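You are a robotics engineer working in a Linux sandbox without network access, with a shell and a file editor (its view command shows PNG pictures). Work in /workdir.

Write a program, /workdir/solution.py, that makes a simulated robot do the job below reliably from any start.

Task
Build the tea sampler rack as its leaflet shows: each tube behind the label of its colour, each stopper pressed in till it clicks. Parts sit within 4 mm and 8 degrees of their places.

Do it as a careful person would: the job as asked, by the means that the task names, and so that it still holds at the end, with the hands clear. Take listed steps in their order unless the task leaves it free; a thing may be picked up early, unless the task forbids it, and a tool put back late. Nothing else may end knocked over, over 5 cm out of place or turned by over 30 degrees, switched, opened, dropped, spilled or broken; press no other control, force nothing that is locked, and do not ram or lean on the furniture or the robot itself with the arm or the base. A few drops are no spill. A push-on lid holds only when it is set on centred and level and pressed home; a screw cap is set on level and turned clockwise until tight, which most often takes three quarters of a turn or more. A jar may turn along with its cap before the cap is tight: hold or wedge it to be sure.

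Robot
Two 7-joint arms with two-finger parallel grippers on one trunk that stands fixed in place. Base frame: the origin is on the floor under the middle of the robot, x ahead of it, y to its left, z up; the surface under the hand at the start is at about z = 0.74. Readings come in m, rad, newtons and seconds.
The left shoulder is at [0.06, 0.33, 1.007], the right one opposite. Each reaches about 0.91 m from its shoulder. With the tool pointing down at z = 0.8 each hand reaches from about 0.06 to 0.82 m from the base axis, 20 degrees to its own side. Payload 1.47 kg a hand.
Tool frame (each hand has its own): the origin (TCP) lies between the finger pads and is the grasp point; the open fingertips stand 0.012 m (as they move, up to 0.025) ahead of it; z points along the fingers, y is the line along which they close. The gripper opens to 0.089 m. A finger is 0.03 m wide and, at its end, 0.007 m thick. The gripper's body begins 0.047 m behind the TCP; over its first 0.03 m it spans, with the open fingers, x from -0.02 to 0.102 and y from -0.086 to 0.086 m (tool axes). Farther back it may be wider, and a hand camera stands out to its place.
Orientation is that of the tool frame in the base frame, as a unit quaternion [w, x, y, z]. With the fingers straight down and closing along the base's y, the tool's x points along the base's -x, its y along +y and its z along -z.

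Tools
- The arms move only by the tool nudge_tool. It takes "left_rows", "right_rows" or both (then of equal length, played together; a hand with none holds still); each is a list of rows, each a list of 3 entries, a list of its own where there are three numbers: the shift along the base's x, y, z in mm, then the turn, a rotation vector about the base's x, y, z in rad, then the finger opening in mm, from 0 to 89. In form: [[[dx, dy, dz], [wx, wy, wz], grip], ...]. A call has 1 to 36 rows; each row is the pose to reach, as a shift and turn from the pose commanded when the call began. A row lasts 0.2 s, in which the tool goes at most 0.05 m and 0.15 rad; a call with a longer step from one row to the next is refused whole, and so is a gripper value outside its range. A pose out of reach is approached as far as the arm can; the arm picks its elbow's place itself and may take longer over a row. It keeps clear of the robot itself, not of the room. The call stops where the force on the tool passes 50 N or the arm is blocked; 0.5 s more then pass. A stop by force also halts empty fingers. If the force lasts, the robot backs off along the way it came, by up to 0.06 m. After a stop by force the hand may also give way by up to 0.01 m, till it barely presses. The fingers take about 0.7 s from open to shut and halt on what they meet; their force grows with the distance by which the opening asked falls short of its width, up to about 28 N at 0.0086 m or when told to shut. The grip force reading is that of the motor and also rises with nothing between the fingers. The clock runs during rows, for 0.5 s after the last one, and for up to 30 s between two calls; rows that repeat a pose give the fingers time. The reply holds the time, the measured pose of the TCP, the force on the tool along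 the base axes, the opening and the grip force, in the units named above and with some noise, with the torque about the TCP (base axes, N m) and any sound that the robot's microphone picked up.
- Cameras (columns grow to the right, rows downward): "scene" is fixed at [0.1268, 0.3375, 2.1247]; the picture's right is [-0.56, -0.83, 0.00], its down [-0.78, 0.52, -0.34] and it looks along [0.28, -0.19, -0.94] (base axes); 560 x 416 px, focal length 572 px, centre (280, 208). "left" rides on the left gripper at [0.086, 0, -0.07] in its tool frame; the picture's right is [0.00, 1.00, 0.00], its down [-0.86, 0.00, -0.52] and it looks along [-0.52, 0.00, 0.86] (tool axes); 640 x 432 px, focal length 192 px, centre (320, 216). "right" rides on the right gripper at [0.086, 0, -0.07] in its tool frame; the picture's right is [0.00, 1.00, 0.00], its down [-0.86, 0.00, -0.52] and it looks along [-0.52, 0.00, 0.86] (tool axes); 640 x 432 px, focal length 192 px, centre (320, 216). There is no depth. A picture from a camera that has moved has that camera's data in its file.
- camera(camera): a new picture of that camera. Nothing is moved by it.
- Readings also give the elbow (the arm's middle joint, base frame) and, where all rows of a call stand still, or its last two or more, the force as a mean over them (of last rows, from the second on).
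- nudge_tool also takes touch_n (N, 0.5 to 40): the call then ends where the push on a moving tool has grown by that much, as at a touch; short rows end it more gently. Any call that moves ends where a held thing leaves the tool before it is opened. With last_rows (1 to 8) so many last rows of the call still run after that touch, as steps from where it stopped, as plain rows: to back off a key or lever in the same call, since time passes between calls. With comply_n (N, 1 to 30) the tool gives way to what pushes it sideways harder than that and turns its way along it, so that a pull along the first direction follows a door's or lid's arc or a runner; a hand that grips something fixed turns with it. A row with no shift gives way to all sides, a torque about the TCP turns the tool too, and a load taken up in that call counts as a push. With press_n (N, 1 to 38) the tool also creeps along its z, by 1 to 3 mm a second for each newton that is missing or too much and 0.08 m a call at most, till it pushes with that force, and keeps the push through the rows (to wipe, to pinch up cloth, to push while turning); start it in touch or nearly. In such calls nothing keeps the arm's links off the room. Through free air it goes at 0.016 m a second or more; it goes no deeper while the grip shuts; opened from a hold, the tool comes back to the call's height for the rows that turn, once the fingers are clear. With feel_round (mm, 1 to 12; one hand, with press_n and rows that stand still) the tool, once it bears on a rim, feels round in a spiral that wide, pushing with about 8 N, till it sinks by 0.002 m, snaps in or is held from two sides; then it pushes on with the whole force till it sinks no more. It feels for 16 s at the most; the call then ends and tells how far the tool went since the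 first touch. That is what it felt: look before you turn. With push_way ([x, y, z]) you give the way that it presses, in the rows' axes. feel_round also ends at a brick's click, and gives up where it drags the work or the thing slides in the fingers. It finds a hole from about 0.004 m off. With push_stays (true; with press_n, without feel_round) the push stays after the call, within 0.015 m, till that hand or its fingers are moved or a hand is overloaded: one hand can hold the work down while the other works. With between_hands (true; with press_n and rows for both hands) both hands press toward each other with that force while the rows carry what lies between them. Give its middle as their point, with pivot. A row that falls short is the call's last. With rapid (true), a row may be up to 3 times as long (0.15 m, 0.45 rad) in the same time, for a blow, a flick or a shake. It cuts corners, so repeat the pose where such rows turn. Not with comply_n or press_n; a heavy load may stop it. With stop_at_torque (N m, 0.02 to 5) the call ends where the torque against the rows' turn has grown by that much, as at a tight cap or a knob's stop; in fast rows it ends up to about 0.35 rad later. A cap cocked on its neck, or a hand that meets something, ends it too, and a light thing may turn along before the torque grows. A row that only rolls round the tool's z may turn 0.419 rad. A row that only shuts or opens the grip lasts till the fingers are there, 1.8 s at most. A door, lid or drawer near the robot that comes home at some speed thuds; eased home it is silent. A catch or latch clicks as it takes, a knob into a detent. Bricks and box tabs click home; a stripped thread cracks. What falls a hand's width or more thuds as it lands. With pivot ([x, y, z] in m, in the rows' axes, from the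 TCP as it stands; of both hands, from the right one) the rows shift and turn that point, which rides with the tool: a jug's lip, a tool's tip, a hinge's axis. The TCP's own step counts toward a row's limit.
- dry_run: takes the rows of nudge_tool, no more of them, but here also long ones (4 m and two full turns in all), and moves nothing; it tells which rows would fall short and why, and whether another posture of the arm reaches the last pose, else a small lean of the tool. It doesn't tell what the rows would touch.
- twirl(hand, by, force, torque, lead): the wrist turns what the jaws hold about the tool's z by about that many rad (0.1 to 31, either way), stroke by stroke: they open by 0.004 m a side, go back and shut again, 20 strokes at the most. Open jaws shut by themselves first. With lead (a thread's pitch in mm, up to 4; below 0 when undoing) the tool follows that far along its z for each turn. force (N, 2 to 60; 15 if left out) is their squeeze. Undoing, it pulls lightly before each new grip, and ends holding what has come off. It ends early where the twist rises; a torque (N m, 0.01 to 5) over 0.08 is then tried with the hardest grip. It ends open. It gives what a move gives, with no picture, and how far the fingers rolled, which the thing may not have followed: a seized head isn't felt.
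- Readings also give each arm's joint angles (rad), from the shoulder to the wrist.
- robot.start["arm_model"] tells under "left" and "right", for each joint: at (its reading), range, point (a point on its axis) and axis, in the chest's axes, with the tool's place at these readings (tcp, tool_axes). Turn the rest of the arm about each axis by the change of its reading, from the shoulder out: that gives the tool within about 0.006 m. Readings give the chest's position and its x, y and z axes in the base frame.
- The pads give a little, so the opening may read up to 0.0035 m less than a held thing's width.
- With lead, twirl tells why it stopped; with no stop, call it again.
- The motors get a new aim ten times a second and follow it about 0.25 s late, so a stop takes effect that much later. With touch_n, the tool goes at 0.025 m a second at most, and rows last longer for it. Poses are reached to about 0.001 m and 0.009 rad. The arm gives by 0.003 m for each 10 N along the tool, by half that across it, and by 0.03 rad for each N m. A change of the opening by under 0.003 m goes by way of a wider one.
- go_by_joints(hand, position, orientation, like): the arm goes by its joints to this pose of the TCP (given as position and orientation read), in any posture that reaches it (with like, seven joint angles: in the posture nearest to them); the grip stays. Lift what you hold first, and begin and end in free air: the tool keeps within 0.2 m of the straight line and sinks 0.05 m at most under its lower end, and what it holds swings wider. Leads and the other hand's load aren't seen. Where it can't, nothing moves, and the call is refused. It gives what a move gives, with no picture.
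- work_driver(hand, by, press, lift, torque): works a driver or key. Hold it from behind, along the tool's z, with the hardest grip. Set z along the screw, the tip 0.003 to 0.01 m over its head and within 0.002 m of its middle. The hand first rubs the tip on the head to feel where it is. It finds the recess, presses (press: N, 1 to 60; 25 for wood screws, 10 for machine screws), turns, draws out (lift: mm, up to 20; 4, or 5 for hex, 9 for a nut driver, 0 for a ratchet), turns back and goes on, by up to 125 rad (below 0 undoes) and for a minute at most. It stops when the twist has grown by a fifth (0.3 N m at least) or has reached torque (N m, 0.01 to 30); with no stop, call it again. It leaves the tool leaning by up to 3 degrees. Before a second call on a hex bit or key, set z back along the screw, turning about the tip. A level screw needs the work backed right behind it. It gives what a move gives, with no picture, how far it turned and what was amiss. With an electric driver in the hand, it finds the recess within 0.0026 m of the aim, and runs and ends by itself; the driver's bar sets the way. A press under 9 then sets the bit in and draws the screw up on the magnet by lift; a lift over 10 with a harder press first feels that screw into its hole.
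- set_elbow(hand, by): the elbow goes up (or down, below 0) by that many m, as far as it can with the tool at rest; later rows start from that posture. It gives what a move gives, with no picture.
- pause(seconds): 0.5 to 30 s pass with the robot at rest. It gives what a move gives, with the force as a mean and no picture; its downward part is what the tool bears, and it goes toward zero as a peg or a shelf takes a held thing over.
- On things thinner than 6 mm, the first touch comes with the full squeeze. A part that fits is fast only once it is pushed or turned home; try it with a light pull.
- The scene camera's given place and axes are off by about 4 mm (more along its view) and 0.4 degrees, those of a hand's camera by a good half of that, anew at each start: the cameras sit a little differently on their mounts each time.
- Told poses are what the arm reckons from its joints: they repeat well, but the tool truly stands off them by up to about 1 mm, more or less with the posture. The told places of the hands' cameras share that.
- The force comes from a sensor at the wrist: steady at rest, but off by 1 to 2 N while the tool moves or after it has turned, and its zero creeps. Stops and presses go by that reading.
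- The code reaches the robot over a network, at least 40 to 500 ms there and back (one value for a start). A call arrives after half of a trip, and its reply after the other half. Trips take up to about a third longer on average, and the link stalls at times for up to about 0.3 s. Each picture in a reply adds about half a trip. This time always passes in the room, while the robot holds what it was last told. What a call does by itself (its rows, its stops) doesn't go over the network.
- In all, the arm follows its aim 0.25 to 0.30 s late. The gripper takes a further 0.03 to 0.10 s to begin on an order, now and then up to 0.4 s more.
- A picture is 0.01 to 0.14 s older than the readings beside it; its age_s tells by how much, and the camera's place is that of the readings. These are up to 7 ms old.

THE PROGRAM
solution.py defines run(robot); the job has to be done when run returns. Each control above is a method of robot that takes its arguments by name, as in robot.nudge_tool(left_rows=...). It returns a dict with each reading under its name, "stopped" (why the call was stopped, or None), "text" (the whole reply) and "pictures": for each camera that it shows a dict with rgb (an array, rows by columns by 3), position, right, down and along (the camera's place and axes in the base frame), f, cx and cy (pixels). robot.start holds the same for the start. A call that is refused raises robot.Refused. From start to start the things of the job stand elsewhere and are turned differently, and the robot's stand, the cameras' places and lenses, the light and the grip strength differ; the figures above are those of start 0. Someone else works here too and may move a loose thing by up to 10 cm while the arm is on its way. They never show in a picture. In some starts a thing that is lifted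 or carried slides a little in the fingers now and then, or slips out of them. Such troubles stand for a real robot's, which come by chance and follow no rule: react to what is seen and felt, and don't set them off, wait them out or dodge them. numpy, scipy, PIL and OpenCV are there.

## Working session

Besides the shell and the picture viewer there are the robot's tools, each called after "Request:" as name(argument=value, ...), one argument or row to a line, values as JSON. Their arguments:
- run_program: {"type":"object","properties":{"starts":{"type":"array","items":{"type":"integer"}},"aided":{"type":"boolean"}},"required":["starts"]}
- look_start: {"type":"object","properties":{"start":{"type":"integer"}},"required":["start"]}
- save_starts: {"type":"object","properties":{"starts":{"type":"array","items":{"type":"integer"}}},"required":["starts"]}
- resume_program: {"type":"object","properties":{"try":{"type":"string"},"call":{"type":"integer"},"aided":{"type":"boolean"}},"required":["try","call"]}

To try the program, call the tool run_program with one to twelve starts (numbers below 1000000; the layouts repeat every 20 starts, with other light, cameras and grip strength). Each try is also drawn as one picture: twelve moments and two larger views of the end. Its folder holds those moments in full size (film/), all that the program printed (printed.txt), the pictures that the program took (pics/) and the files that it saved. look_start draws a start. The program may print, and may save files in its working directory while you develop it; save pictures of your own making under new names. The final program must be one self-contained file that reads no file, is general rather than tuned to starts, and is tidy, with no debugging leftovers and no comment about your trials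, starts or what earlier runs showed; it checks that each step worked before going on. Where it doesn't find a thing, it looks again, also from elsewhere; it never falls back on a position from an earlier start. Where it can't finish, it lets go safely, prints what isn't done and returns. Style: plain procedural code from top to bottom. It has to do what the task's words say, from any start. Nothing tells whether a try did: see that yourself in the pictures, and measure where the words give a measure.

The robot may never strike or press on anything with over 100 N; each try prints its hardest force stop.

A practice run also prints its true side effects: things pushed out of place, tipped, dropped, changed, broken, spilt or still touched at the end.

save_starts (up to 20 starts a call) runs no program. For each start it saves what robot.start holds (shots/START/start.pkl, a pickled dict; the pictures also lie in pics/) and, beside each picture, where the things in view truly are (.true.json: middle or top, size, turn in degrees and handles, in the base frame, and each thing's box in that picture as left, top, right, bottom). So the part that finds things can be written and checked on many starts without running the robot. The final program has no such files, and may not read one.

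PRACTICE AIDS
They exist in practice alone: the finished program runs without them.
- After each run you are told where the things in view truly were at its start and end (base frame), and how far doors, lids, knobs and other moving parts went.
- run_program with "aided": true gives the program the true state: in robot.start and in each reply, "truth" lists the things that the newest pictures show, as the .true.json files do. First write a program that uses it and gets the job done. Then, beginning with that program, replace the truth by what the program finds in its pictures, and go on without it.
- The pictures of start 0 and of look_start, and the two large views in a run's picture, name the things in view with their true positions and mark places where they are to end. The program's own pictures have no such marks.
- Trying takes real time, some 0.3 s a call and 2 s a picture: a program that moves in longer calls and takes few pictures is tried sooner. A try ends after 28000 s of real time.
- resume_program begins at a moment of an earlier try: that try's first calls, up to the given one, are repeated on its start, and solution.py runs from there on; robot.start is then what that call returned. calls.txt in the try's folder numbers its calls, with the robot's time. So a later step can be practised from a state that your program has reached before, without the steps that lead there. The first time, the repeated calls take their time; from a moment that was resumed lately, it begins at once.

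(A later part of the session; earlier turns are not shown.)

```bash
cd /workdir; ls dev runs | head -100; wc -l dev/p*.py dev/log.py; cat dev/build.sh
```

```text
dev:
bak1
bak2
base.py
build.sh
c1.py
calls.py
cases.pkl
cases.py
data.py
g2.py
g3.py
gather.py
log.py
m1.py
m2.py
mont.py
off.py
p0_head.py
p1_motion.py
p2_vision.py
p3_plan.py
p4_task.py
show.py
slides.py
t1.py
t10.py
t11.py
t12.py
t13.py
t14.py
t15.py
t16.py
t17.py
t18.py
t19.py
t2.py
t20.py
t21.py
t3.py
t4.py
t5.py
t6.py
t7.py
t8.py
t9.py
vis.py
z1.py
z2.py
z3.py

runs:
002_start0
003_start0
004_start0
005_start11
005_start18
005_start19
005_start5
005_start7
005_start8
006_start1
006_start3
007_start0
007_start1
007_start2
007_start3
007_start4
007_start5
007_start6
007_start7
008_start1
008_start11
008_start2
008_start3
008_start4
008_start5
008_start6
008_start7
009_start10
009_start12
009_start13
009_start14
009_start15
009_start9
010_start0
011_start1
011_start16
011_start17
011_start18
011_start5
011_start6
011_start7
011_start9
012_start0
012_start13
012_start18
012_start2
012_start3
012_start8
   55 dev/p0_head.py
  119 dev/p1_motion.py
  494 dev/p2_vision.py
  183 dev/p3_plan.py
  619 dev/p4_task.py
   79 dev/log.py
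 1549 total
#!/bin/sh
cd /workdir/dev
if [ "$1" = final ]; then cat p0_head.py p1_motion.py p2_vision.py p3_plan.py p4_task.py | grep -v '#D$' > ../solution.py
else cat p0_head.py p1_motion.py p2_vision.py p3_plan.py p4_task.py log.py > ../solution.py; fi
python3 -m py_compile ../solution.py && (python3 -m pyflakes ../solution.py 2>/dev/null; wc -l ../solution.py)
```

```bash
cd /workdir; cat dev/p0.py dev/p1.py
```

```text
cat: dev/p0.py: No such file or directory
cat: dev/p1.py: No such file or directory
```

```bash
cd /workdir; cat dev/p2.py
```

```text
cat: dev/p2.py: No such file or directory
```

```bash
cd /workdir; cat dev/p0_head.py dev/p1_motion.py dev/p3_plan.py
```

```text
"""Builds the tea sampler rack: posts, rail, tubes and stoppers, in the leaflet's order."""
from itertools import product

import cv2
import numpy as np
from scipy.optimize import least_squares, linear_sum_assignment
from scipy.spatial.transform import Rotation

TABLE = 0.74
UP = np.array([0.0, 0.0, 1.0])
SIDE = {"left": 1, "right": -1}
OTHER = {"left": "right", "right": "left"}
SHOULDER = {"left": np.array([0.06, 0.33, 1.007]), "right": np.array([0.06, -0.33, 1.007])}

# The kit, in metres. A part's origin is the middle of its underside.
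SOCKETS = [(x, 0.0) for x in (-0.084, -0.042, 0.0, 0.042, 0.084)]
POST_HOLES = [(-0.1185, 0.0), (0.1185, 0.0)]
BLOCK_HOLES = [(0.06, 0.028), (0.03, -0.028), (0.0, 0.028), (-0.03, -0.028), (-0.06, 0.028)]
LABEL_OFFSET = -0.029
SIZE = {"foot": (0.270, 0.080, 0.022), "rail": (0.264, 0.042, 0.010), "block": (0.170, 0.106, 0.028),
        "post": (0.016, 0.016, 0.078), "stopper": (0.028, 0.028, 0.024), "tube": (0.025, 0.025, 0.115)}
HOLES = {"foot": [(*at, 0.01325) for at in SOCKETS] + [(*at, 0.0085) for at in POST_HOLES],
         "rail": [(*at, 0.0135) for at in SOCKETS] + [(*at, 0.0046) for at in POST_HOLES],
         "block": []}
# Round parts as cylinders of (from, to, radius, colour), the most telling one first.
ROUND = {"post": [(0.001, 0.063, 0.008, "beech"), (0.063, 0.076, 0.004, "beech")],
         "stopper": [(0.012, 0.0225, 0.0138, "walnut"), (0.002, 0.012, 0.010, "beech")],
         "tube": [(0.002, 0.075, 0.0115, "tea"), (0.075, 0.105, 0.0125, "band")]}
BAND = ROUND["tube"][1]
IN_BLOCK = 0.006
RAIL_STEP = ("rail", (0.0, 0.0))
STEPS = [("post", slot) for slot in POST_HOLES] + [RAIL_STEP] + [(kind, slot) for kind in ("tube", "stopper") for slot in SOCKETS]
# The grasp point and the seat in the rack, as heights over the part's underside and over the table.
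GRASP = {"post": 0.060, "rail": 0.026, "tube": 0.106, "stopper": 0.032}
SEAT = {"post": 0.008, "rail": 0.072, "tube": 0.008, "stopper": 0.1125}
# How far a part goes in from where it first meets the rack.
DEPTH = {"post": 0.014, "rail": 0.014, "tube": 0.074, "stopper": 0.011}
# How far the hand may lean just over the table, and from what tilt a part that is let go still rights itself.
LEAST_LEAN = -0.35
MOST_LEAN = {"post": 1.4, "rail": 0.6, "tube": 1.45, "stopper": 0.9}
RIGHTS_ITSELF = {"post": 0.06, "rail": 0.2, "tube": 0.06, "stopper": 0.3}
# Colours as the logarithms of red to green and of green to blue.
COLOURS = {"red": (0.8, 0.08), "cream": (0.07, 0.05), "green": (-0.27, 0.37), "yellow": (0.22, 0.92),
           "blue": (-0.27, -0.25)}
CRUISE, CARRY = TABLE + 0.15, TABLE + 0.042
# Places of the left hand as (x, y, yaw), mirrored for the right one.
OVERVIEWS = [((0.52, 0.16, 0.3), (0.37, 0.27, 0.3)), ((0.5, 0.22, 0.3), (0.3, 0.17, 0.1)), ((0.46, 0.08, 0.0), (0.32, 0.36, 0.5))]
WORK_AREA = ((0.12, -0.62), (0.84, 0.62))

state = {}


class Trouble(Exception):
    """A step did not work out and has to be begun again."""


# ---------------------------------------------------------------- geometry

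def heading(yaw):
    return np.array([np.cos(yaw), np.sin(yaw), 0.0])


def at_height(point, z):
    return np.array([point[0], point[1], z])


def wrap(angle, period=2 * np.pi):
    return (angle + period / 2) % period - period / 2


def tool_axes(yaw, lean=0.0):
    """Fingers down, camera looking along yaw; a positive lean lifts the camera's side."""
    return Rotation.from_euler("ZY", [yaw, np.pi + lean]).as_matrix()


def fingertip(opening):
    """How far the fingertips stand ahead of the grasp point."""
    return np.sqrt(0.055 ** 2 - (opening / 2 - 0.009) ** 2) - 0.030


def bearing(hand, point):
    away = point - SHOULDER[hand]
    return np.arctan2(away[1], away[0])


def wrist_turn(hand, point, yaw):
    """The last joint's turn from its stop, where the camera faces the shoulder."""
    return SIDE[hand] * (yaw - bearing(hand, point))


def longest_reach(z):
    return np.sqrt(0.635 ** 2 - (z + 0.247 - SHOULDER["left"][2]) ** 2) + 0.076


def spare_reach(hand, point):
    return longest_reach(point[2]) - np.hypot(*(point - SHOULDER[hand])[:2])


def within_reach(hand, point, spare=0.02):
    short = max(0.0, spare - spare_reach(hand, point))
    return point - short * heading(bearing(hand, point))


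# ---------------------------------------------------------------- moving

def tool_pose(hand):
    reply = state["reply"]
    w, x, y, z = reply[hand + "_orientation"]
    return np.array(reply[hand + "_position"]), Rotation.from_quat([x, y, z, w]).as_matrix()


def opening(hand):
    return state["reply"][hand + "_opening"]


def start_arms(robot):
    state["reply"] = robot.start
    state["aim"] = {}
    for hand in SIDE:
        point, axes = tool_pose(hand)
        yaw = np.arctan2(-axes[1, 0], -axes[0, 0])
        turn = robot.start[hand + "_joint angles"][6] + np.pi
        yaw += 2 * np.pi * SIDE[hand] * round((turn - wrist_turn(hand, point, yaw)) / (2 * np.pi))
        state["aim"][hand] = {"point": point, "axes": axes, "yaw": yaw, "lean": 0.0, "grip": opening(hand)}


def send(robot, hand, poses, **options):
    """One call through poses of (point, yaw, lean); keeps track of the commanded pose."""
    aim = state["aim"][hand]
    rows = []
    for point, yaw, lean in poses:
        turn = Rotation.from_matrix(tool_axes(yaw, lean) @ aim["axes"].T).as_rotvec()
        rows.append([(1000 * (point - aim["point"])).tolist(), turn.tolist(), float(1000 * aim["grip"])])
    reply = state["reply"] = robot.nudge_tool(**{hand + "_rows": rows}, **options)
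    point, axes = tool_pose(hand)
    lag = [np.linalg.norm(point - p) + 0.1 * np.linalg.norm(axes - tool_axes(y, l)) for p, y, l in poses]
    goal, yaw, lean = poses[int(np.argmin(lag)) if reply["stopped"] else -1]
    aim.update(point=goal, axes=tool_axes(yaw, lean), yaw=yaw, lean=lean)
    if "row's line" in (reply["stopped"] or ""):
        aim["point"] = at_height(goal, point[2]) if np.hypot(*(point - goal)[:2]) < 0.003 else point
    elif reply["stopped"]:
        aim.update(point=point, axes=axes)
    return reply


def poses_through(stations, step):
    """Poses along straight lines through stations of (point, yaw, lean), slowing down at each."""
    poses = []
    for first, last in zip(stations, stations[1:]):
        shift, turn, tilt = (b - a for a, b in zip(first, last))
        count = int(np.ceil(max(np.linalg.norm(shift) / step, np.hypot(turn, tilt) / 0.135, 1)))
        shares = np.cumsum([0.5] + [1] * (count - 1) + [0.5]) / count
        poses += [(first[0] + s * shift, first[1] + s * turn, first[2] + s * tilt) for s in shares]
    return poses


def aimed_pose(hand, rise=0.0):
    aim = state["aim"][hand]
    return aim["point"] + rise * UP, aim["yaw"], aim["lean"]


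def follow(robot, hand, poses, **options):
    while poses:
        _, yaw, lean = aimed_pose(hand)
        count = sum(np.cumprod([np.hypot(y - yaw, l - lean) < 2.9 for _, y, l in poses[:36]]))
        reply = send(robot, hand, poses[:count], **options)
        if reply["stopped"]:
            break
        poses = poses[count:]
    return reply


def travel(robot, hand, stations, step, **options):
    return follow(robot, hand, poses_through([aimed_pose(hand)] + stations, step), **options)


# ---------------------------------------------------------------- what stands where

def seat_of(kind, slot):
    seat = make_part(kind, on_part(state["foot"], *slot, SEAT[kind]), yaw_of(state["foot"]))
    return {**seat, "colour": state["labels"][SOCKETS.index(slot)] if kind == "tube" else None}


def rack_parts():
    return [state["foot"]] + [seat_of(*step) for step in state["built"]] if state["foot"] else []


def all_but(part):
    return rack_parts() + [other for other in state["loose"] if other is not part]


def steps_left():
    return [step for step in STEPS if step not in state["built"]]


def alike(part, other):
    return part["kind"] == other["kind"] and part.get("colour") == other.get("colour")


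def held_parts(hand):
    """What this hand holds, in the base frame: a list of one part or none."""
    if state["held"] is None or state["held"]["hand"] != hand:
        return []
    point, axes = tool_pose(hand)
    return [{**state["held"], "origin": point + axes @ state["held"]["origin"], "axes": axes @ state["held"]["axes"]}]


# ---------------------------------------------------------------- keeping clear of things

def hand_points(width):
    """Points on the hand's hull, in the tool frame."""
    half, tip = width / 2, fingertip(width)
    finger = [(half, tip), (half + 0.007, tip), (half + 0.008, tip - 0.01), (half + 0.009, tip - 0.02),
              (half + 0.014, tip - 0.04), (half + 0.028, -0.035), (half + 0.042, -0.05)]
    points = [(x, side * y, z) for y, z in finger for x in (-0.015, 0.0, 0.015) for side in (1, -1)]
    points += [(x, y, -0.047) for x in np.linspace(-0.036, 0.036, 5) for y in np.linspace(-0.045, 0.045, 6)]
    points += [(x, y, z) for x in (0.055, 0.08, 0.105) for y in (-0.015, 0.015) for z in (-0.06, -0.095)]
    points += [0.056 * heading(angle) + z * UP for angle in np.arange(12) * np.pi / 6 for z in np.linspace(-0.09, -0.3, 7)]
    return np.array(points)


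def distance_to(part, points):
    size = np.array(SIZE[part["kind"]])
    local = abs((points - middle_of(part)) @ part["axes"])
    if part["kind"] in ROUND:
        local, size = np.stack([np.hypot(local[..., 0], local[..., 1]), local[..., 2]], -1), size[1:]
    gaps = local - size / 2
    return np.linalg.norm(np.maximum(gaps, 0), axis=-1) + np.minimum(gaps.max(-1), 0)


def distance_to_leaflet(points):
    """The leaflet stands somewhere behind the parts and leans back."""
    face = state["back"] + 0.25 * (points[..., 2] - TABLE)
    return np.maximum(face - points[..., 0], points[..., 2] - TABLE - 0.27)


def placed(points, pose):
    """Points given in the tool frame, with the tool at a pose of (point, yaw, lean)."""
    return pose[0] + points @ tool_axes(*pose[1:]).T


def hull_of(hand):
    """Points on the hand and on what it holds, in the tool frame."""
    if held_parts(hand):
        return np.vstack([hand_points(SIZE[state["held"]["kind"]][1]), corners(state["held"])])
    return hand_points(state["aim"][hand]["grip"])


def crowding(points, parts):
    """A cost for how near these points come to the leaflet, the shoulders and the parts; above 10 where they hit a part."""
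    to_parts = min([distance_to(part, points).min() for part in parts], default=1.0)
    to_rest = min([distance_to_leaflet(points).min()] + [np.hypot(*(points - at).T[:2]).min() - 0.1 for at in SHOULDER.values()])
    return 100 * np.clip(0.015 - min(to_parts, to_rest), 0, 0.04) + 10 * (to_parts < 0.001)


def strain(hand, pose):
    """How awkward this pose is for the arm; above 10 where it is out of reach."""
    point, yaw, lean = pose
    upright = point - 0.247 * (tool_axes(yaw, lean)[:, 2] + UP)
    spare, turn = spare_reach(hand, upright), wrist_turn(hand, upright, yaw)
    stretch = np.hypot(*(upright - SHOULDER[hand])[:2])
    cost = 0.04 * (turn - 1.5) ** 2 + max(0, 0.9 - turn) + 4 * max(0, 0.1 - spare) + 2 * abs(stretch - 0.35)
    cost += max(0, lean - 0.4) * (abs(turn - np.pi) + 40 * max(0, 0.25 - stretch))
    cost += sum(np.linalg.norm(point - p) < 0.12 and abs(yaw - y) < 0.5 for h, p, y in state["awkward"] if h == hand)
    return cost + (0 if spare > 0.004 and 0.25 < turn < 5.9 else 10 + abs(spare))


def best_pose(hand, choices, width, parts, rise):
    """Of these pairs of pose and cost, the pose that is best to reach from above and leaves room; and its whole cost."""
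    hull = hand_points(width)
    costs = [cost + max(strain(hand, pose), strain(hand, (pose[0] + rise * UP, *pose[1:]))) for pose, cost in choices]
    best = (choices[0][0], np.inf)
    for index in np.argsort(costs):
        if costs[index] < best[1]:
            points = placed(hull, choices[index][0])
            cost = costs[index] + crowding(np.vstack([points + share * rise * UP for share in (0, 0.3, 0.6, 1)]), parts)
            best = min(best, (choices[index][0], cost), key=lambda choice: choice[1])
    return best


def yaws_along(yaw, step):
    return yaw + step * np.arange(-round(2.6 * np.pi / step), round(2.6 * np.pi / step))


def lift_elbow(robot, hand):
    if abs(state["reply"][hand + "_joint angles"][2]) > 0.6:
        state["reply"] = robot.set_elbow(hand=hand, by=0.15)


def check_move(hand, reply):
    """Raises Trouble unless the hand is where it was sent, with its load."""
    aim = state["aim"][hand]
    if held_parts(hand) and opening(hand) < SIZE[state["held"]["kind"]][1] - (0.012 if state["held"]["kind"] == "stopper" else 0.005):
        kind, state["held"] = state["held"]["kind"], None
        raise Trouble(f"the {kind} slipped out of the fingers")
    if reply["stopped"]:
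        raise Trouble(f"the {hand} hand was stopped: {reply['stopped']}")
    point, axes = tool_pose(hand)
    if np.linalg.norm(point - aim["point"]) > 0.006 or np.linalg.norm(axes - aim["axes"]) > 0.06:
        state["awkward"].append((hand, aim["point"], aim["yaw"]))
        aim.update(point=point, axes=axes)
        raise Trouble(f"the {hand} hand fell short of its goal")


def clear_heights(hand, poses):
    """The least heights of the hand at which it and its load pass well over everything near these poses."""
    hull = hull_of(hand)
    points = np.array([placed(hull, pose) for pose in poses])
    floor = np.full(points.shape[:2], CARRY if held_parts(hand) else CRUISE)
    for parts, berth in ((rack_parts(), 0.03), (state["loose"], 0.06)):
        for part in parts:
            near = distance_to(part, points * [1, 1, 0] + middle_of(part)[2] * UP) < berth
            floor[near] = np.maximum(floor[near], corners(part)[:, 2].max() + 0.015)
    return np.array([pose[0][2] for pose in poses]) + np.max(floor - points[..., 2], axis=1)


def route(hand, start, goal, pull):
    """Poses from over the start to over the goal, drawn back in between by this much; a load is lifted no higher than it must."""
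    farthest = max(start[0][0], goal[0][0]) - pull
    stations = [start] + [(np.minimum(point, [farthest, np.inf, np.inf]), yaw, lean) for point, yaw, lean in (start, goal)] + [goal]
    stations = [start] + [b for a, b in zip(stations, stations[1:]) if np.linalg.norm(a[0] - b[0]) + abs(a[1] - b[1]) + abs(a[2] - b[2]) > 0]
    step = _dev.get("step", 0.015) if held_parts(hand) else 0.035
    poses = [start] + poses_through(stations, step)
    heights = clear_heights(hand, poses)
    kept = [0, -1] if held_parts(hand) else slice(None)
    heights[kept] = np.maximum(heights, [pose[0][2] for pose in poses])[kept]
    rows = np.arange(len(poses))
    heights = np.max(heights - 0.65 * step * abs(rows - rows[:, None]), axis=1)
    return [(within_reach(hand, at_height(point, z), 0.008), yaw, lean) for (point, yaw, lean), z in zip(poses, heights)]


def go_over(robot, hand, point, yaw, lean=0.0):
    """Goes to a pose from above, over every part on the way and swinging round away from the leaflet."""
    start, goal = aimed_pose(hand), (point, yaw, lean)
    if np.hypot(*(point - start[0])[:2]) > 0.015 or abs(yaw - start[1]) + abs(lean - start[2]) > 0.15:
        hull = hull_of(hand)
        for pull in np.arange(0, 0.2, 0.02):
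            poses = route(hand, start, goal, pull)
            gaps = [distance_to_leaflet(placed(hull, pose)).min() for pose in poses]
            if min(gaps) > min(0.01, gaps[0] - 0.002, gaps[-1] - 0.002):
                break
        check_move(hand, follow(robot, hand, poses_through([start, poses[0]], 0.025) + poses[1:]))
    aim = state["aim"][hand]
    if np.linalg.norm(aim["point"] - point) + abs(aim["yaw"] - yaw) + abs(aim["lean"] - lean) > 0.0005:
        check_move(hand, travel(robot, hand, [goal], 0.005, touch_n=6))


def park(robot, hand):
    point = np.array([0.36, SIDE[hand] * 0.42, 1.06])
    if np.linalg.norm(state["aim"][hand]["point"] - point) > 0.01:
        go_over(robot, hand, point, bearing(hand, point) + SIDE[hand] * 0.9)
        lift_elbow(robot, hand)


def set_grip(robot, hand, width):
    state["aim"][hand]["grip"] = width
    send(robot, hand, [aimed_pose(hand)])
```

```bash
cd /workdir; cat dev/p2_vision.py
```

```text
# ---------------------------------------------------------------- pictures

def project(view, points):
    seen = (points - view["position"]) @ view["axes"]
    return view["centre"] + view["f"] * seen[..., :2] / np.maximum(seen[..., 2:], 1e-3)


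def pixels_at(view, channel, spots):
    """A channel's values at these pixels; NaN outside the picture and where it is blanked out."""
    flat = np.nan_to_num(spots, nan=-9).astype(np.float32).reshape(-1, 2)
    rows = np.resize(np.vstack([flat, [[0, 0]]]).astype(np.float32), (len(flat) // 1024 + 1, 1024, 2))
    values, mask = (cv2.remap(view[name], rows, None, cv2.INTER_LINEAR, borderValue=np.nan) for name in (channel, "mask"))
    return (values * mask).ravel()[:len(flat)].reshape(spots.shape[:-1])


def sample(view, channel, points):
    return pixels_at(view, channel, project(view, points))


def place_camera(view, correction):
    position, axes = view["told"]
    view["position"] = position + axes @ correction[:3]
    view["axes"] = axes @ Rotation.from_rotvec(correction[3:]).as_matrix()


def blank_out(view, points):
    if ((points - view["position"]) @ view["axes"][:, 2]).min() > 0.005:
        hull = cv2.convexHull(np.round(np.clip(project(view, points), -5000, 5000)).astype(np.int32))
        cv2.fillConvexPoly(view["mask"], hull, np.nan)


def hide_gripper(view, hand):
    point, axes = tool_pose(hand)
    half, tip = opening(hand) / 2, fingertip(opening(hand))
    pad = [(half - 0.001, tip + 0.002), (half + 0.010, tip + 0.002), (half - 0.001, tip - 0.048), (half + 0.016, tip - 0.04)]
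    link = [(half, tip - 0.04), (half + 0.02, tip - 0.04), (half + 0.046, -0.047), (half + 0.046, -0.065), (0.0, -0.065)]
    for side in (1, -1):
        for shape in (pad, link):
            blank_out(view, point + np.array([(x, side * y, z) for y, z in shape for x in (-0.017, 0.017)]) @ axes.T)
    view["mask"][355:] = np.nan


def plane_grid(low, high, z, step):
    x, y = np.meshgrid(np.arange(low[0], high[0], step), np.arange(low[1], high[1], step))
    return np.stack([x, y, np.full_like(x, z)], -1)


def ramp(values, none, full):
    return np.clip((values - none) / (full - none), 0, 1)


def develop(picture, hand):
    """A view: the camera's place and the picture in colours that make the table plain white."""
    axes = np.column_stack([picture["right"], picture["down"], picture["along"]])
    view = {"told": (np.array(picture["position"]), axes), "f": picture["f"], "slabs": [],
            "centre": np.array([picture["cx"], picture["cy"]]) - 0.5}
    place_camera(view, state["correction"][hand])
    rgb = picture["rgb"].astype(np.float32) + 1
    view["mask"] = np.ones(rgb.shape[:2], np.float32)
    hide_gripper(view, hand)
    spots = plane_grid((0.25, -0.45), (0.6, 0.45), TABLE, 0.008).reshape(-1, 3)
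    table = np.stack([sample({**view, "raw": channel}, "raw", spots) for channel in cv2.split(rgb)], -1)
    table = table[~np.isnan(table[:, 0])]
    if hand not in state["white"]:
        state["white"][hand] = np.median(table / table[:, 1:2], axis=0)
    table = table / state["white"][hand]
    plain = table[np.ptp(table, axis=1) < 0.08 * table[:, 1], 1]
    rgb /= state["white"][hand] * (np.percentile(plain, 60) if len(plain) > 50 else np.median(rgb))
    red, green, blue = cv2.split(rgb ** 2.2)  # blur shifts no edge in linear light
    view.update(rgb=rgb, light=green, pale=2 * red - blue, warm=rgb[..., 0] - rgb[..., 2])
    red, green, blue = cv2.split(cv2.GaussianBlur(rgb, (3, 3), 0.7))
    hue, warmth = (green - blue) / np.maximum(red - blue, 0.01), (red - blue) / (red + blue + 0.1)
    view["wood"] = ramp(warmth, 0.06, 0.15)
    view["walnut"] = ramp(warmth - 0.06 * ramp(green, 0.75, 0.55), 0.025, 0.07) * ramp(hue, 0.08, 0.17) * ramp(hue, 0.44, 0.38)
    view["beech"] = view["wood"] * ramp(hue, 0.38, 0.44) * ramp(hue, 0.74, 0.68)
    view["tea"] = np.maximum(ramp((green - blue) / (green + blue + 0.1), 0.025, 0.06) * ramp(hue, 0.62, 0.75),
                             ramp(green, 0.7, 0.55) * ramp(warmth, 0.015, 0.045) * ramp(warmth, 0.21, 0.17))
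    view["shade"] = -np.log(np.clip(green, 0.3, 1.3))
    view["vivid"] = np.minimum(2 * (abs(red - green) + abs(green - blue)) / (red + green + blue), 1)
    for name, (to_green, to_blue) in COLOURS.items():
        miss = (np.log(red / green) - to_green) ** 2 + (np.log(green / blue) - to_blue) ** 2
        view[name] = ramp(np.exp(-miss / (0.02 + 0.1 * (to_green ** 2 + to_blue ** 2))), 0.04, 0.35)
    view["cream"] = ramp(warmth, 0.025, 0.05) * ramp(warmth, 0.22, 0.16) * ramp(abs(hue - 0.5), 0.2, 0.12) * ramp(green, 0.4, 0.55)
    return view


def look(robot, hand):
    return develop(robot.camera(camera=hand)["pictures"][hand], hand)


# ---------------------------------------------------------------- shapes of the parts

def unit(vectors):
    return vectors / (np.linalg.norm(vectors, axis=-1, keepdims=True) + 1e-12)


def dot(a, b):
    return np.sum(a * b, axis=-1, keepdims=True)


def make_part(kind, origin, yaw=0.0, tilt=0.0):
    return {"kind": kind, "origin": np.array(origin), "axes": Rotation.from_euler("ZY", [yaw, tilt]).as_matrix()}


def on_part(part, x, y, z=0.0):
    return part["origin"] + np.stack(np.broadcast_arrays(x, y, z), -1) @ part["axes"].T


def middle_of(part):
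    return on_part(part, 0, 0, SIZE[part["kind"]][2] / 2)


def yaw_of(part):
    return np.arctan2(part["axes"][1, 0], part["axes"][0, 0])


def crosses(eye, points, origin, axis, cylinder):
    """Where along each line of sight (0 at the eye, 1 at its point) it enters the cylinder; inf if it misses."""
    low, high, radius, _ = cylinder
    start, sight = eye - origin, points - eye
    level, climb = dot(start, axis), dot(sight, axis) + 1e-12
    start, sight = start - level * axis, sight - climb * axis
    nearest = -dot(start, sight) / (dot(sight, sight) + 1e-12)
    miss = start + nearest * sight
    inside = radius ** 2 - dot(miss, miss)
    half = np.sqrt(np.maximum(inside, 0) / (dot(sight, sight) + 1e-12))
    ends = (low - level) / climb, (high - level) / climb
    enter, leave = np.maximum(nearest - half, np.minimum(*ends)), np.minimum(nearest + half, np.maximum(*ends))
    return np.where((inside > 0) & (enter < leave), enter, np.inf)[..., 0]


def hides(slab, eye, points):
    """Whether a flat part lies between the eye and these points."""
    half = np.array(SIZE[slab["kind"]]) / 2
    start, sight = (eye - middle_of(slab)) @ slab["axes"], (points - eye) @ slab["axes"] + 1e-12
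    ends = (half - start) / sight, (-half - start) / sight
    return np.minimum(*ends).max(-1) < np.minimum(np.maximum(*ends).min(-1), 1)


def round_outline(eye, kind, origin, axis, cylinder, spacing):
    """Points on the outline of one cylinder of round parts and their outward normals; NaN where another covers it."""
    low, high, radius, colour = cylinder
    origin, axis = origin[..., None, :], axis[..., None, :]
    level = dot(eye - origin, axis)
    toward = eye - origin - level * axis
    front = unit(toward)
    aside = np.cross(axis, front)
    graze = np.arccos(np.minimum(radius / np.sqrt(dot(toward, toward) + 1e-12), 1))
    arc = np.linspace(-0.85, 0.85, int(2.7 * radius / spacing) + 2)[:, None]
    run = np.linspace(low + 0.002, high - 0.002, int((high - low) / spacing) + 1)[:, None]
    strokes = [(side * graze, run, 0) for side in (1, -1)]
    for height, end in ((low, -1), (high, 1)):
        shows_face = (end * (level - height) > 0) & (colour != "band")
        strokes.append((np.where(shows_face, np.pi + arc * (np.pi - graze), arc * graze), height, end))
    points, normals = [], []
    for angle, height, end in strokes:
        outward = np.cos(angle) * front + np.sin(angle) * aside
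        points.append(origin + height * axis + radius * outward)
        normal = unit(np.cross(np.cross(axis, outward) if end else axis, points[-1] - eye))
        normals.append(normal * np.sign(dot(normal, end * axis if end else outward)))
    points, normals = np.concatenate(points, -2), np.concatenate(normals, -2)
    for other in ROUND[kind]:
        if other != cylinder and colour != "band":
            normals[np.isfinite(crosses(eye, points + 0.001 * normals, origin, axis, other))] = np.nan
    return points, normals


def slab_outline(eye, part):
    """Points on the rims of a flat part's upper face and their normals, which point off that face."""
    length, width, height = SIZE[part["kind"]]
    spots, offs = [], []
    for x, y, radius in HOLES[part["kind"]]:
        for angle in np.linspace(0, 2 * np.pi, int(radius / 0.0006), endpoint=False):
            spots.append(np.array([x, y, height]) + radius * heading(angle))
            offs.append(-heading(angle))
    if part["kind"] != "foot":
        for side in (1, -1):
            for x in np.arange(0.005 - length / 2, length / 2 - 0.004, 0.005):
                spots.append((x, side * width / 2, height))
                offs.append((0, side, 0))
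            if part["kind"] == "rail" and 0.01 < side * (eye - part["origin"]) @ part["axes"][:, 0] - length / 2:
                continue  # its end face would pass for the upper face
            for y in np.arange(0.004 - width / 2, width / 2 - 0.003, 0.003):
                spots.append((side * length / 2, y, height))
                offs.append((side, 0, 0))
    points, off = on_part(part, *np.transpose(spots)), np.array(offs) @ part["axes"].T
    normals = unit(np.cross(np.cross(part["axes"][:, 2], off), points - eye))
    return points, normals * np.sign(dot(normals, off))


def outline(view, part):
    if part["kind"] in HOLES:
        return slab_outline(view["position"], part)
    strokes = [round_outline(view["position"], part["kind"], part["origin"], part["axes"][:, 2], cylinder, 0.002)
               for cylinder in ROUND[part["kind"]]]
    return tuple(np.concatenate(stroke) for stroke in zip(*strokes))


def corners(part, margin=0.0):
    """Points on the part's surface whose hull holds it."""
    length, width, height = SIZE[part["kind"]]
    if part["kind"] in HOLES:
        rim = [(a * (length / 2 + margin), b * (width / 2 + margin)) for a in np.linspace(-1, 1, 9) for b in (1, -1)]
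    else:
        rim = [(width / 2 + margin) * heading(angle)[:2] for angle in np.arange(12) * np.pi / 6]
    levels = np.linspace(-margin, height + margin, int(height / 0.03) + 2)
    return on_part(part, *np.transpose([(x, y, z) for x, y in rim for z in levels]))


def without(view, parts, above=TABLE, margin=0.002):
    """The view with everything blanked out that these parts, from that height up, may hide."""
    view = {**view, "mask": view["mask"].copy()}
    for part in parts:
        points = corners(part, margin)
        if points[:, 2].max() > above + 0.003:
            points[:, 2] = np.maximum(points[:, 2], above)
            blank_out(view, points)
    return view


# ---------------------------------------------------------------- fitting a part to the edges in pictures

EDGE_CHANNEL = {"foot": "light", "rail": "pale", "block": "pale", "post": "warm", "stopper": "warm"}


def find_edges(view, part, reach):
    """Outline points (in the part's frame), the edge pixels found for them, their normals, and how many were sought."""
    points, normals = outline(view, part)
    spots, across = project(view, points), unit(normals @ view["axes"][:, :2])
    pixels = max(reach * view["f"] / np.linalg.norm(points - view["position"], axis=1).mean(), 1.5)
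    steps = np.arange(-np.ceil(pixels) - 2, np.ceil(pixels) + 2.1, 0.5)
    profile = pixels_at(view, EDGE_CHANNEL[part["kind"]], spots[:, None] + steps[:, None] * across[:, None])
    usable = ~np.isnan(profile).any(axis=1)
    if usable.sum() < 8:
        return np.zeros((0, 3)), np.zeros((0, 2)), np.zeros((0, 2)), 0
    profile, points, spots, across = profile[usable], points[usable], spots[usable], across[usable]
    fall = profile[:, :-3] + profile[:, 1:-2] - profile[:, 2:-1] - profile[:, 3:]
    middles = steps[:-3] + 0.75
    best = np.argmax((fall * np.exp(-0.3 * (middles / pixels) ** 2))[:, 1:-1], axis=1) + 1
    before, peak, after = (fall[np.arange(len(fall)), best + k] for k in (-1, 0, 1))
    offset = middles[best] + 0.25 * np.clip((after - before) / (2 * peak - before - after + 1e-9), -1, 1)
    clear = peak > max(0.02, 0.15 * np.median(peak))
    local = (points - part["origin"]) @ part["axes"]
    return local[clear], (spots + offset[:, None] * across)[clear], across[clear], usable.sum()


def shifted(part, change):
    """The part moved by change[:3] and turned about its origin by change[3:]."""
    return {**part, "origin": part["origin"] + change[:3], "axes": Rotation.from_rotvec(change[3:]).as_matrix() @ part["axes"]}


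def edge_misfit(view, part, edges):
    local, spots, across, _ = edges
    return dot(project(view, on_part(part, *local.T)) - spots, across)[:, 0]


def fit(views, part, freedoms=None, reaches=(0.005, 0.003, 0.0015)):
    """Moves the part onto its edges; tells how many of them were in sight and what share of those agree."""
    if freedoms is None:
        freedoms = np.eye(6)[[0, 1, 5] if part["kind"] in HOLES else [0, 1]]
    for reach in reaches:
        found = [find_edges(view, part, reach) for view in views]
        sought = sum(edges[3] for edges in found)
        if sought < 12:
            return {**part, "sought": sought, "agree": 0.0}

        def misfit(amounts):
            moved = shifted(part, amounts @ freedoms)
            return np.concatenate([edge_misfit(view, moved, edges) for view, edges in zip(views, found)])

        result = least_squares(lambda amounts: np.append(misfit(amounts), 30 * amounts), np.zeros(len(freedoms)),
                               loss="cauchy", f_scale=max(0.5, 300 * reach), x_scale=0.001, max_nfev=12)
        slack = 0.5 + 0.0006 * views[0]["f"] / np.linalg.norm(part["origin"] - views[0]["position"])
        agree = np.sum(np.abs(misfit(result.x)) < slack) / sought
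        part = shifted(part, result.x @ freedoms)
    return {**part, "sought": sought, "agree": agree}


def calibrate(hand, views, foot):
    """Finds how the camera sits on its mount from views of the foot out of different directions."""
    spread = np.array([0.002] * 3 + [0.004] * 3)
    freedoms = np.eye(6)[[0, 1, 5]]
    for reach in (0.004, 0.002):
        found = [find_edges(view, fit([view], foot), reach) for view in views]

        def misfit(amounts):
            for view in views:
                place_camera(view, amounts[:6])
            moved = shifted(foot, amounts[6:] @ freedoms)
            errors = [edge_misfit(view, moved, edges) for view, edges in zip(views, found)]
            return np.concatenate(errors + [np.tile(0.3 * amounts[:6] / spread, 20)])

        start = np.append(state["correction"][hand], np.zeros(3))
        amounts = least_squares(misfit, start, loss="soft_l1", f_scale=0.5, x_scale=0.001).x
        misfit(amounts)
        state["correction"][hand] = amounts[:6]
        foot = shifted(foot, amounts[6:] @ freedoms)
    return foot


# ---------------------------------------------------------------- finding parts anywhere on the table

def mean_seen(values, axis=0):
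    seen = ~np.isnan(values)
    return np.where(seen, values, 0).sum(axis) / np.maximum(seen.sum(axis), 1)


def peaks(scores, places, apart, least, most):
    """Indices of the best scores whose places lie apart."""
    chosen = []
    for index in np.argsort(-scores):
        if scores[index] < least or len(chosen) == most:
            break
        if all(np.linalg.norm(places[index] - places[other]) > apart for other in chosen):
            chosen.append(index)
    return chosen


def slab_pattern(kind, x, y):
    """Regions of a flat part's upper face, each with the channel that shows it and a weight."""
    length, width, _ = SIZE[kind]
    outside = np.maximum(abs(x) - length / 2, abs(y) - width / 2)
    from_hole = np.min([np.hypot(x - a, y - b) - r for a, b, r in HOLES[kind]] + [np.ones_like(x)], axis=0)
    if kind == "foot":
        labels = np.any([(abs(x - a) < 0.015) & (abs(y - LABEL_OFFSET) < 0.007) for a, _ in SOCKETS], axis=0)
        plain = (outside < -0.002) & (from_hole > 0.002) & (y > -0.018)
        return [("shade", from_hole < -0.002, 1), ("shade", plain, -1), ("wood", plain, -1), ("vivid", labels, 1), ("vivid", plain, -1)]
    regions = [("wood", (outside < -0.002) & (from_hole > 0.002), 1), ("wood", (outside > 0.008) & (outside < 0.025), -1.5)]
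    if kind == "rail":
        regions += [("shade", (outside < -0.002) & (from_hole > 0.002), -0.6), ("shade", from_hole < -0.003, 0.6)]
    return regions


def scan_for_slab(views, kind, z=TABLE):
    """Likely poses of a flat part, the best first."""
    step = 0.003
    grid = plane_grid(*WORK_AREA, z + SIZE[kind][2], step)
    y, x = step * np.mgrid[-52:53, -52:53]
    channels = {name for name, _, _ in slab_pattern(kind, x, y)}
    maps = {name: mean_seen(np.array([sample(view, name, grid) for view in views])).astype(np.float32) for name in channels}
    best, best_yaw = np.full(grid.shape[:2], -np.inf), np.zeros(grid.shape[:2])
    for yaw in np.arange(0, 2 * np.pi if kind == "foot" else np.pi, 0.05):
        regions = slab_pattern(kind, x * np.cos(yaw) + y * np.sin(yaw), y * np.cos(yaw) - x * np.sin(yaw))
        score = sum(cv2.filter2D(maps[name], -1, sum(w * mask / mask.sum() for n, mask, w in regions if n == name).astype(np.float32))
                    for name in channels)
        best_yaw[score > best] = yaw
        best = np.maximum(best, score)
    places = grid.reshape(-1, 3)
    return [{**make_part(kind, at_height(places[i], z), best_yaw.flat[i]), "score": best.flat[i]}
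            for i in peaks(best.ravel(), places, 0.015, 0.2, 8)]


def channel_of(part, cylinder):
    return part["colour"] if cylinder is BAND else cylinder[3]


def round_score(views, part, origins, axes, spacing=0.008):
    """How well a round part at these poses fills its outline with its colours, and nothing beyond."""
    scores, weights = [], []
    for view in views:
        contrast = []
        for cylinder in ROUND[part["kind"]]:
            channel = channel_of(part, cylinder)
            points, normals = round_outline(view["position"], part["kind"], origins, axes, cylinder, spacing)
            margin = 0.001 + np.linalg.norm(points - view["position"], axis=-1, keepdims=True) * 1.2 / view["f"]
            inside, outside = points - np.minimum(margin, 0.003) * normals, points + 1.3 * margin * normals
            entries = [crosses(view["position"], inside, origins[..., None, :], axes[..., None, :], each) for each in ROUND[part["kind"]]]
            in_front = np.argmin(entries, 0) == ROUND[part["kind"]].index(cylinder)
            for slab in view["slabs"]:
                in_front &= ~hides(slab, view["position"], inside)
            contrast.append(np.where(in_front, sample(view, channel, inside) - sample(view, channel, outside), np.nan))
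        contrast = np.concatenate(contrast, -1)
        scores.append(np.maximum(mean_seen(contrast, -1), 0) ** 2)
        weights.append(np.mean(~np.isnan(contrast), -1))
    return np.sum(np.multiply(scores, weights), 0) / np.maximum(np.sum(weights, 0), 0.4 * np.sqrt(len(views)))


def score_of(views, part):
    return round_score(views, part, part["origin"], part["axes"][:, 2], 0.003)


def refine(views, part, reach):
    """Shifts a round part by up to this reach along x, y and z to where it scores best."""
    shifts = np.stack(np.meshgrid(*[np.arange(-r, r + 1e-6, 0.001) for r in reach]), -1).reshape(-1, 3)
    scores = round_score(views, part, part["origin"] + shifts, part["axes"][:, 2], 0.003)
    weights = np.exp(20 * (scores / (scores.max() + 1e-6) - 1))
    return {**part, "origin": part["origin"] + weights @ shifts / weights.sum(), "score": scores.max()}


def scan_for_upright(views, kind, area=WORK_AREA):
    """Likely places of posts or stoppers that stand on the table, the best first."""
    low, high, _, colour = ROUND[kind][0]
    origins = plane_grid(*area, TABLE, 0.0025).reshape(-1, 3)
    origins = origins[mean_seen(np.array([sample(view, colour, origins + (low + high) / 2 * UP) for view in views])) > 0.6]
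    scores = round_score(views, {"kind": kind}, origins, UP)
    return [{**make_part(kind, origins[i]), "score": scores[i]} for i in peaks(scores, origins, 0.02, 0.2, 12)]


def blobs(views, channel, radius, area):
    """Places on or over the table that have this colour and about this size in the views."""
    spots = np.concatenate([plane_grid(*area, z, 0.005).reshape(-1, 3) for z in np.arange(TABLE + 0.008, TABLE + 0.14, 0.005)])
    fill = np.array([sample(view, channel, spots) for view in views])
    spots = spots[(mean_seen(fill) > 0.6) & (np.nansum(fill, 0) > 1.3)]
    ring = np.array([heading(angle)[:2] for angle in np.arange(8) * np.pi / 4])
    contrast = 0
    for view in views:
        size = radius * view["f"] / np.linalg.norm(spots - view["position"], axis=1)[:, None, None]
        inner, outer = (pixels_at(view, channel, project(view, spots)[:, None] + scale * size * ring) for scale in (0.5, 1.8))
        contrast = contrast + np.maximum(mean_seen(inner - outer, 1), 0)
    lying = spots[:, 2] < TABLE + radius + 0.003
    return spots[peaks(contrast * lying, spots, 0.02, 0.5, 5) + peaks(contrast * ~lying, spots, 0.02, 0.5, 6)]


def best_pose_near(views, part, spot, cylinder):
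    """Breeds guesses at the pose of a round part that has this cylinder at about this spot."""
    chance = np.random.default_rng(0)
    length = SIZE[part["kind"]][2]
    axes = unit(chance.normal(size=(1500, 3)))
    middles = spot + 0.003 * chance.normal(size=axes.shape) + (length / 2 - chance.uniform(*cylinder[:2], (len(axes), 1))) * axes
    for spread in 0.82 ** np.arange(12):
        scores = round_score(views, part, middles - length / 2 * axes, axes)
        best = np.argsort(-scores)[:15]
        parents = np.repeat(best, 20)
        noise = spread * chance.normal(size=(3, len(parents), 3))
        noise[:, ::20] = 0
        middles = middles[parents] + 0.003 * noise[0] + 0.1 * length * noise[1, :, :1] * axes[parents]
        axes = unit(axes[parents] + 0.008 / length * noise[2])
        turned = np.arange(len(axes)) % 5 == 1
        middles[turned] += (sum(ROUND[part["kind"]][0][:2]) - length) * axes[turned]
        axes[turned] *= -1
    pose = make_part(part["kind"], middles[0] - length / 2 * axes[0], np.arctan2(axes[0, 1], axes[0, 0]), np.arccos(axes[0, 2]))
    return {**pose, "colour": part.get("colour"), "score": scores.max()}


def scan_for_strays(views, part, area):
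    """Likely poses, in any attitude, of a part like this one, the best first."""
    if part["kind"] == "rail":
        guesses = [guess for rise in (0.0, 0.02, 0.045, 0.07) for guess in scan_for_slab(views, "rail", TABLE + rise)[:2]]
        found = [fit(views, make_part("rail", guess["origin"], yaw_of(guess), tilt), np.eye(6), (0.01, 0.005, 0.003, 0.0015))
                 for guess in guesses for tilt in (0.0, 0.2, -0.2)]
        found = [{**pose, "score": pose["agree"]} for pose in found]
    else:
        found = [best_pose_near(views, part, spot, cylinder) for cylinder in ROUND[part["kind"]] if cylinder[2] > 0.005
                 for spot in blobs(views, channel_of(part, cylinder), cylinder[2], area)]
    return sorted(found, key=lambda pose: -pose["score"])


def band_votes(views, tube, others, colours):
    """How much the tube's band looks like each of these colours."""
    totals, weight = np.zeros(len(colours)), 0.1
    for view in views:
        middle = on_part(tube, 0, 0, np.mean(BAND[:2]))
        toward = (view["position"] - middle) @ tube["axes"]
        nearer = [other for other in others if np.linalg.norm(other["origin"] - view["position"]) < np.linalg.norm(tube["origin"] - view["position"])]
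        angle, height = np.meshgrid(np.arctan2(toward[1], toward[0]) + np.linspace(-1, 1, 7), np.linspace(BAND[0] + 0.004, BAND[1] - 0.004, 5))
        points = on_part(tube, 0.0125 * np.cos(angle), 0.0125 * np.sin(angle), height)
        open_view = without(view, nearer, middle[2] - 0.015)
        votes = np.array([sample(open_view, name, points).ravel() for name in colours])
        share = np.mean(~np.isnan(votes)) * min(3 * np.hypot(*unit(toward)[:2]), 1) ** 2
        totals, weight = totals + share * mean_seen(votes, 1), weight + share
    return totals / weight


def tube_in(block, hole):
    return {**make_part("tube", on_part(block, *hole, IN_BLOCK), yaw_of(block)), "hole": hole}


def find_block(views):
    """The block and the tubes that have not been taken from it, each with its colour."""
    holes = [hole for hole in BLOCK_HOLES if hole not in state["taken"].values()]
    colours = [colour for colour in COLOURS if colour not in state["taken"]]
    best = (0.0, [])
    for guess in scan_for_slab(views, "block"):
        for turn in (0, np.pi):
            block = make_part("block", guess["origin"], yaw_of(guess) + turn)
            tubes = [tube_in(block, hole) for hole in holes]
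            block = fit([without(view, tubes, TABLE + SIZE["block"][2]) for view in views], block, reaches=(0.01, 0.005, 0.002))
            tubes = [tube_in(block, hole) for hole in holes]
            votes = np.reshape([band_votes(views, tube, tubes, colours) for tube in tubes], (len(holes), len(colours)))
            pairs = list(zip(*linear_sum_assignment(-votes)))
            score = block["agree"] + guess["score"] + 0.4 * sum(votes[pair] for pair in pairs)
            if score > best[0] and block["agree"] > 0.3:
                best = (score, [block] + [{**tubes[i], "colour": colours[k], "score": votes[i, k]} for i, k in pairs])
    return best[1]


def read_labels(views, foot):
    """The colour of the label in front of each socket."""
    x, y = np.meshgrid(np.linspace(-0.015, 0.015, 11), LABEL_OFFSET + np.linspace(-0.006, 0.006, 5))
    votes = [[mean_seen(np.ravel([sample(view, name, on_part(foot, at + x, y, SIZE["foot"][2])) for view in views]))
              for name in COLOURS] for at, _ in SOCKETS]
    return [list(COLOURS)[k] for k in linear_sum_assignment(-np.array(votes))[1]]
```

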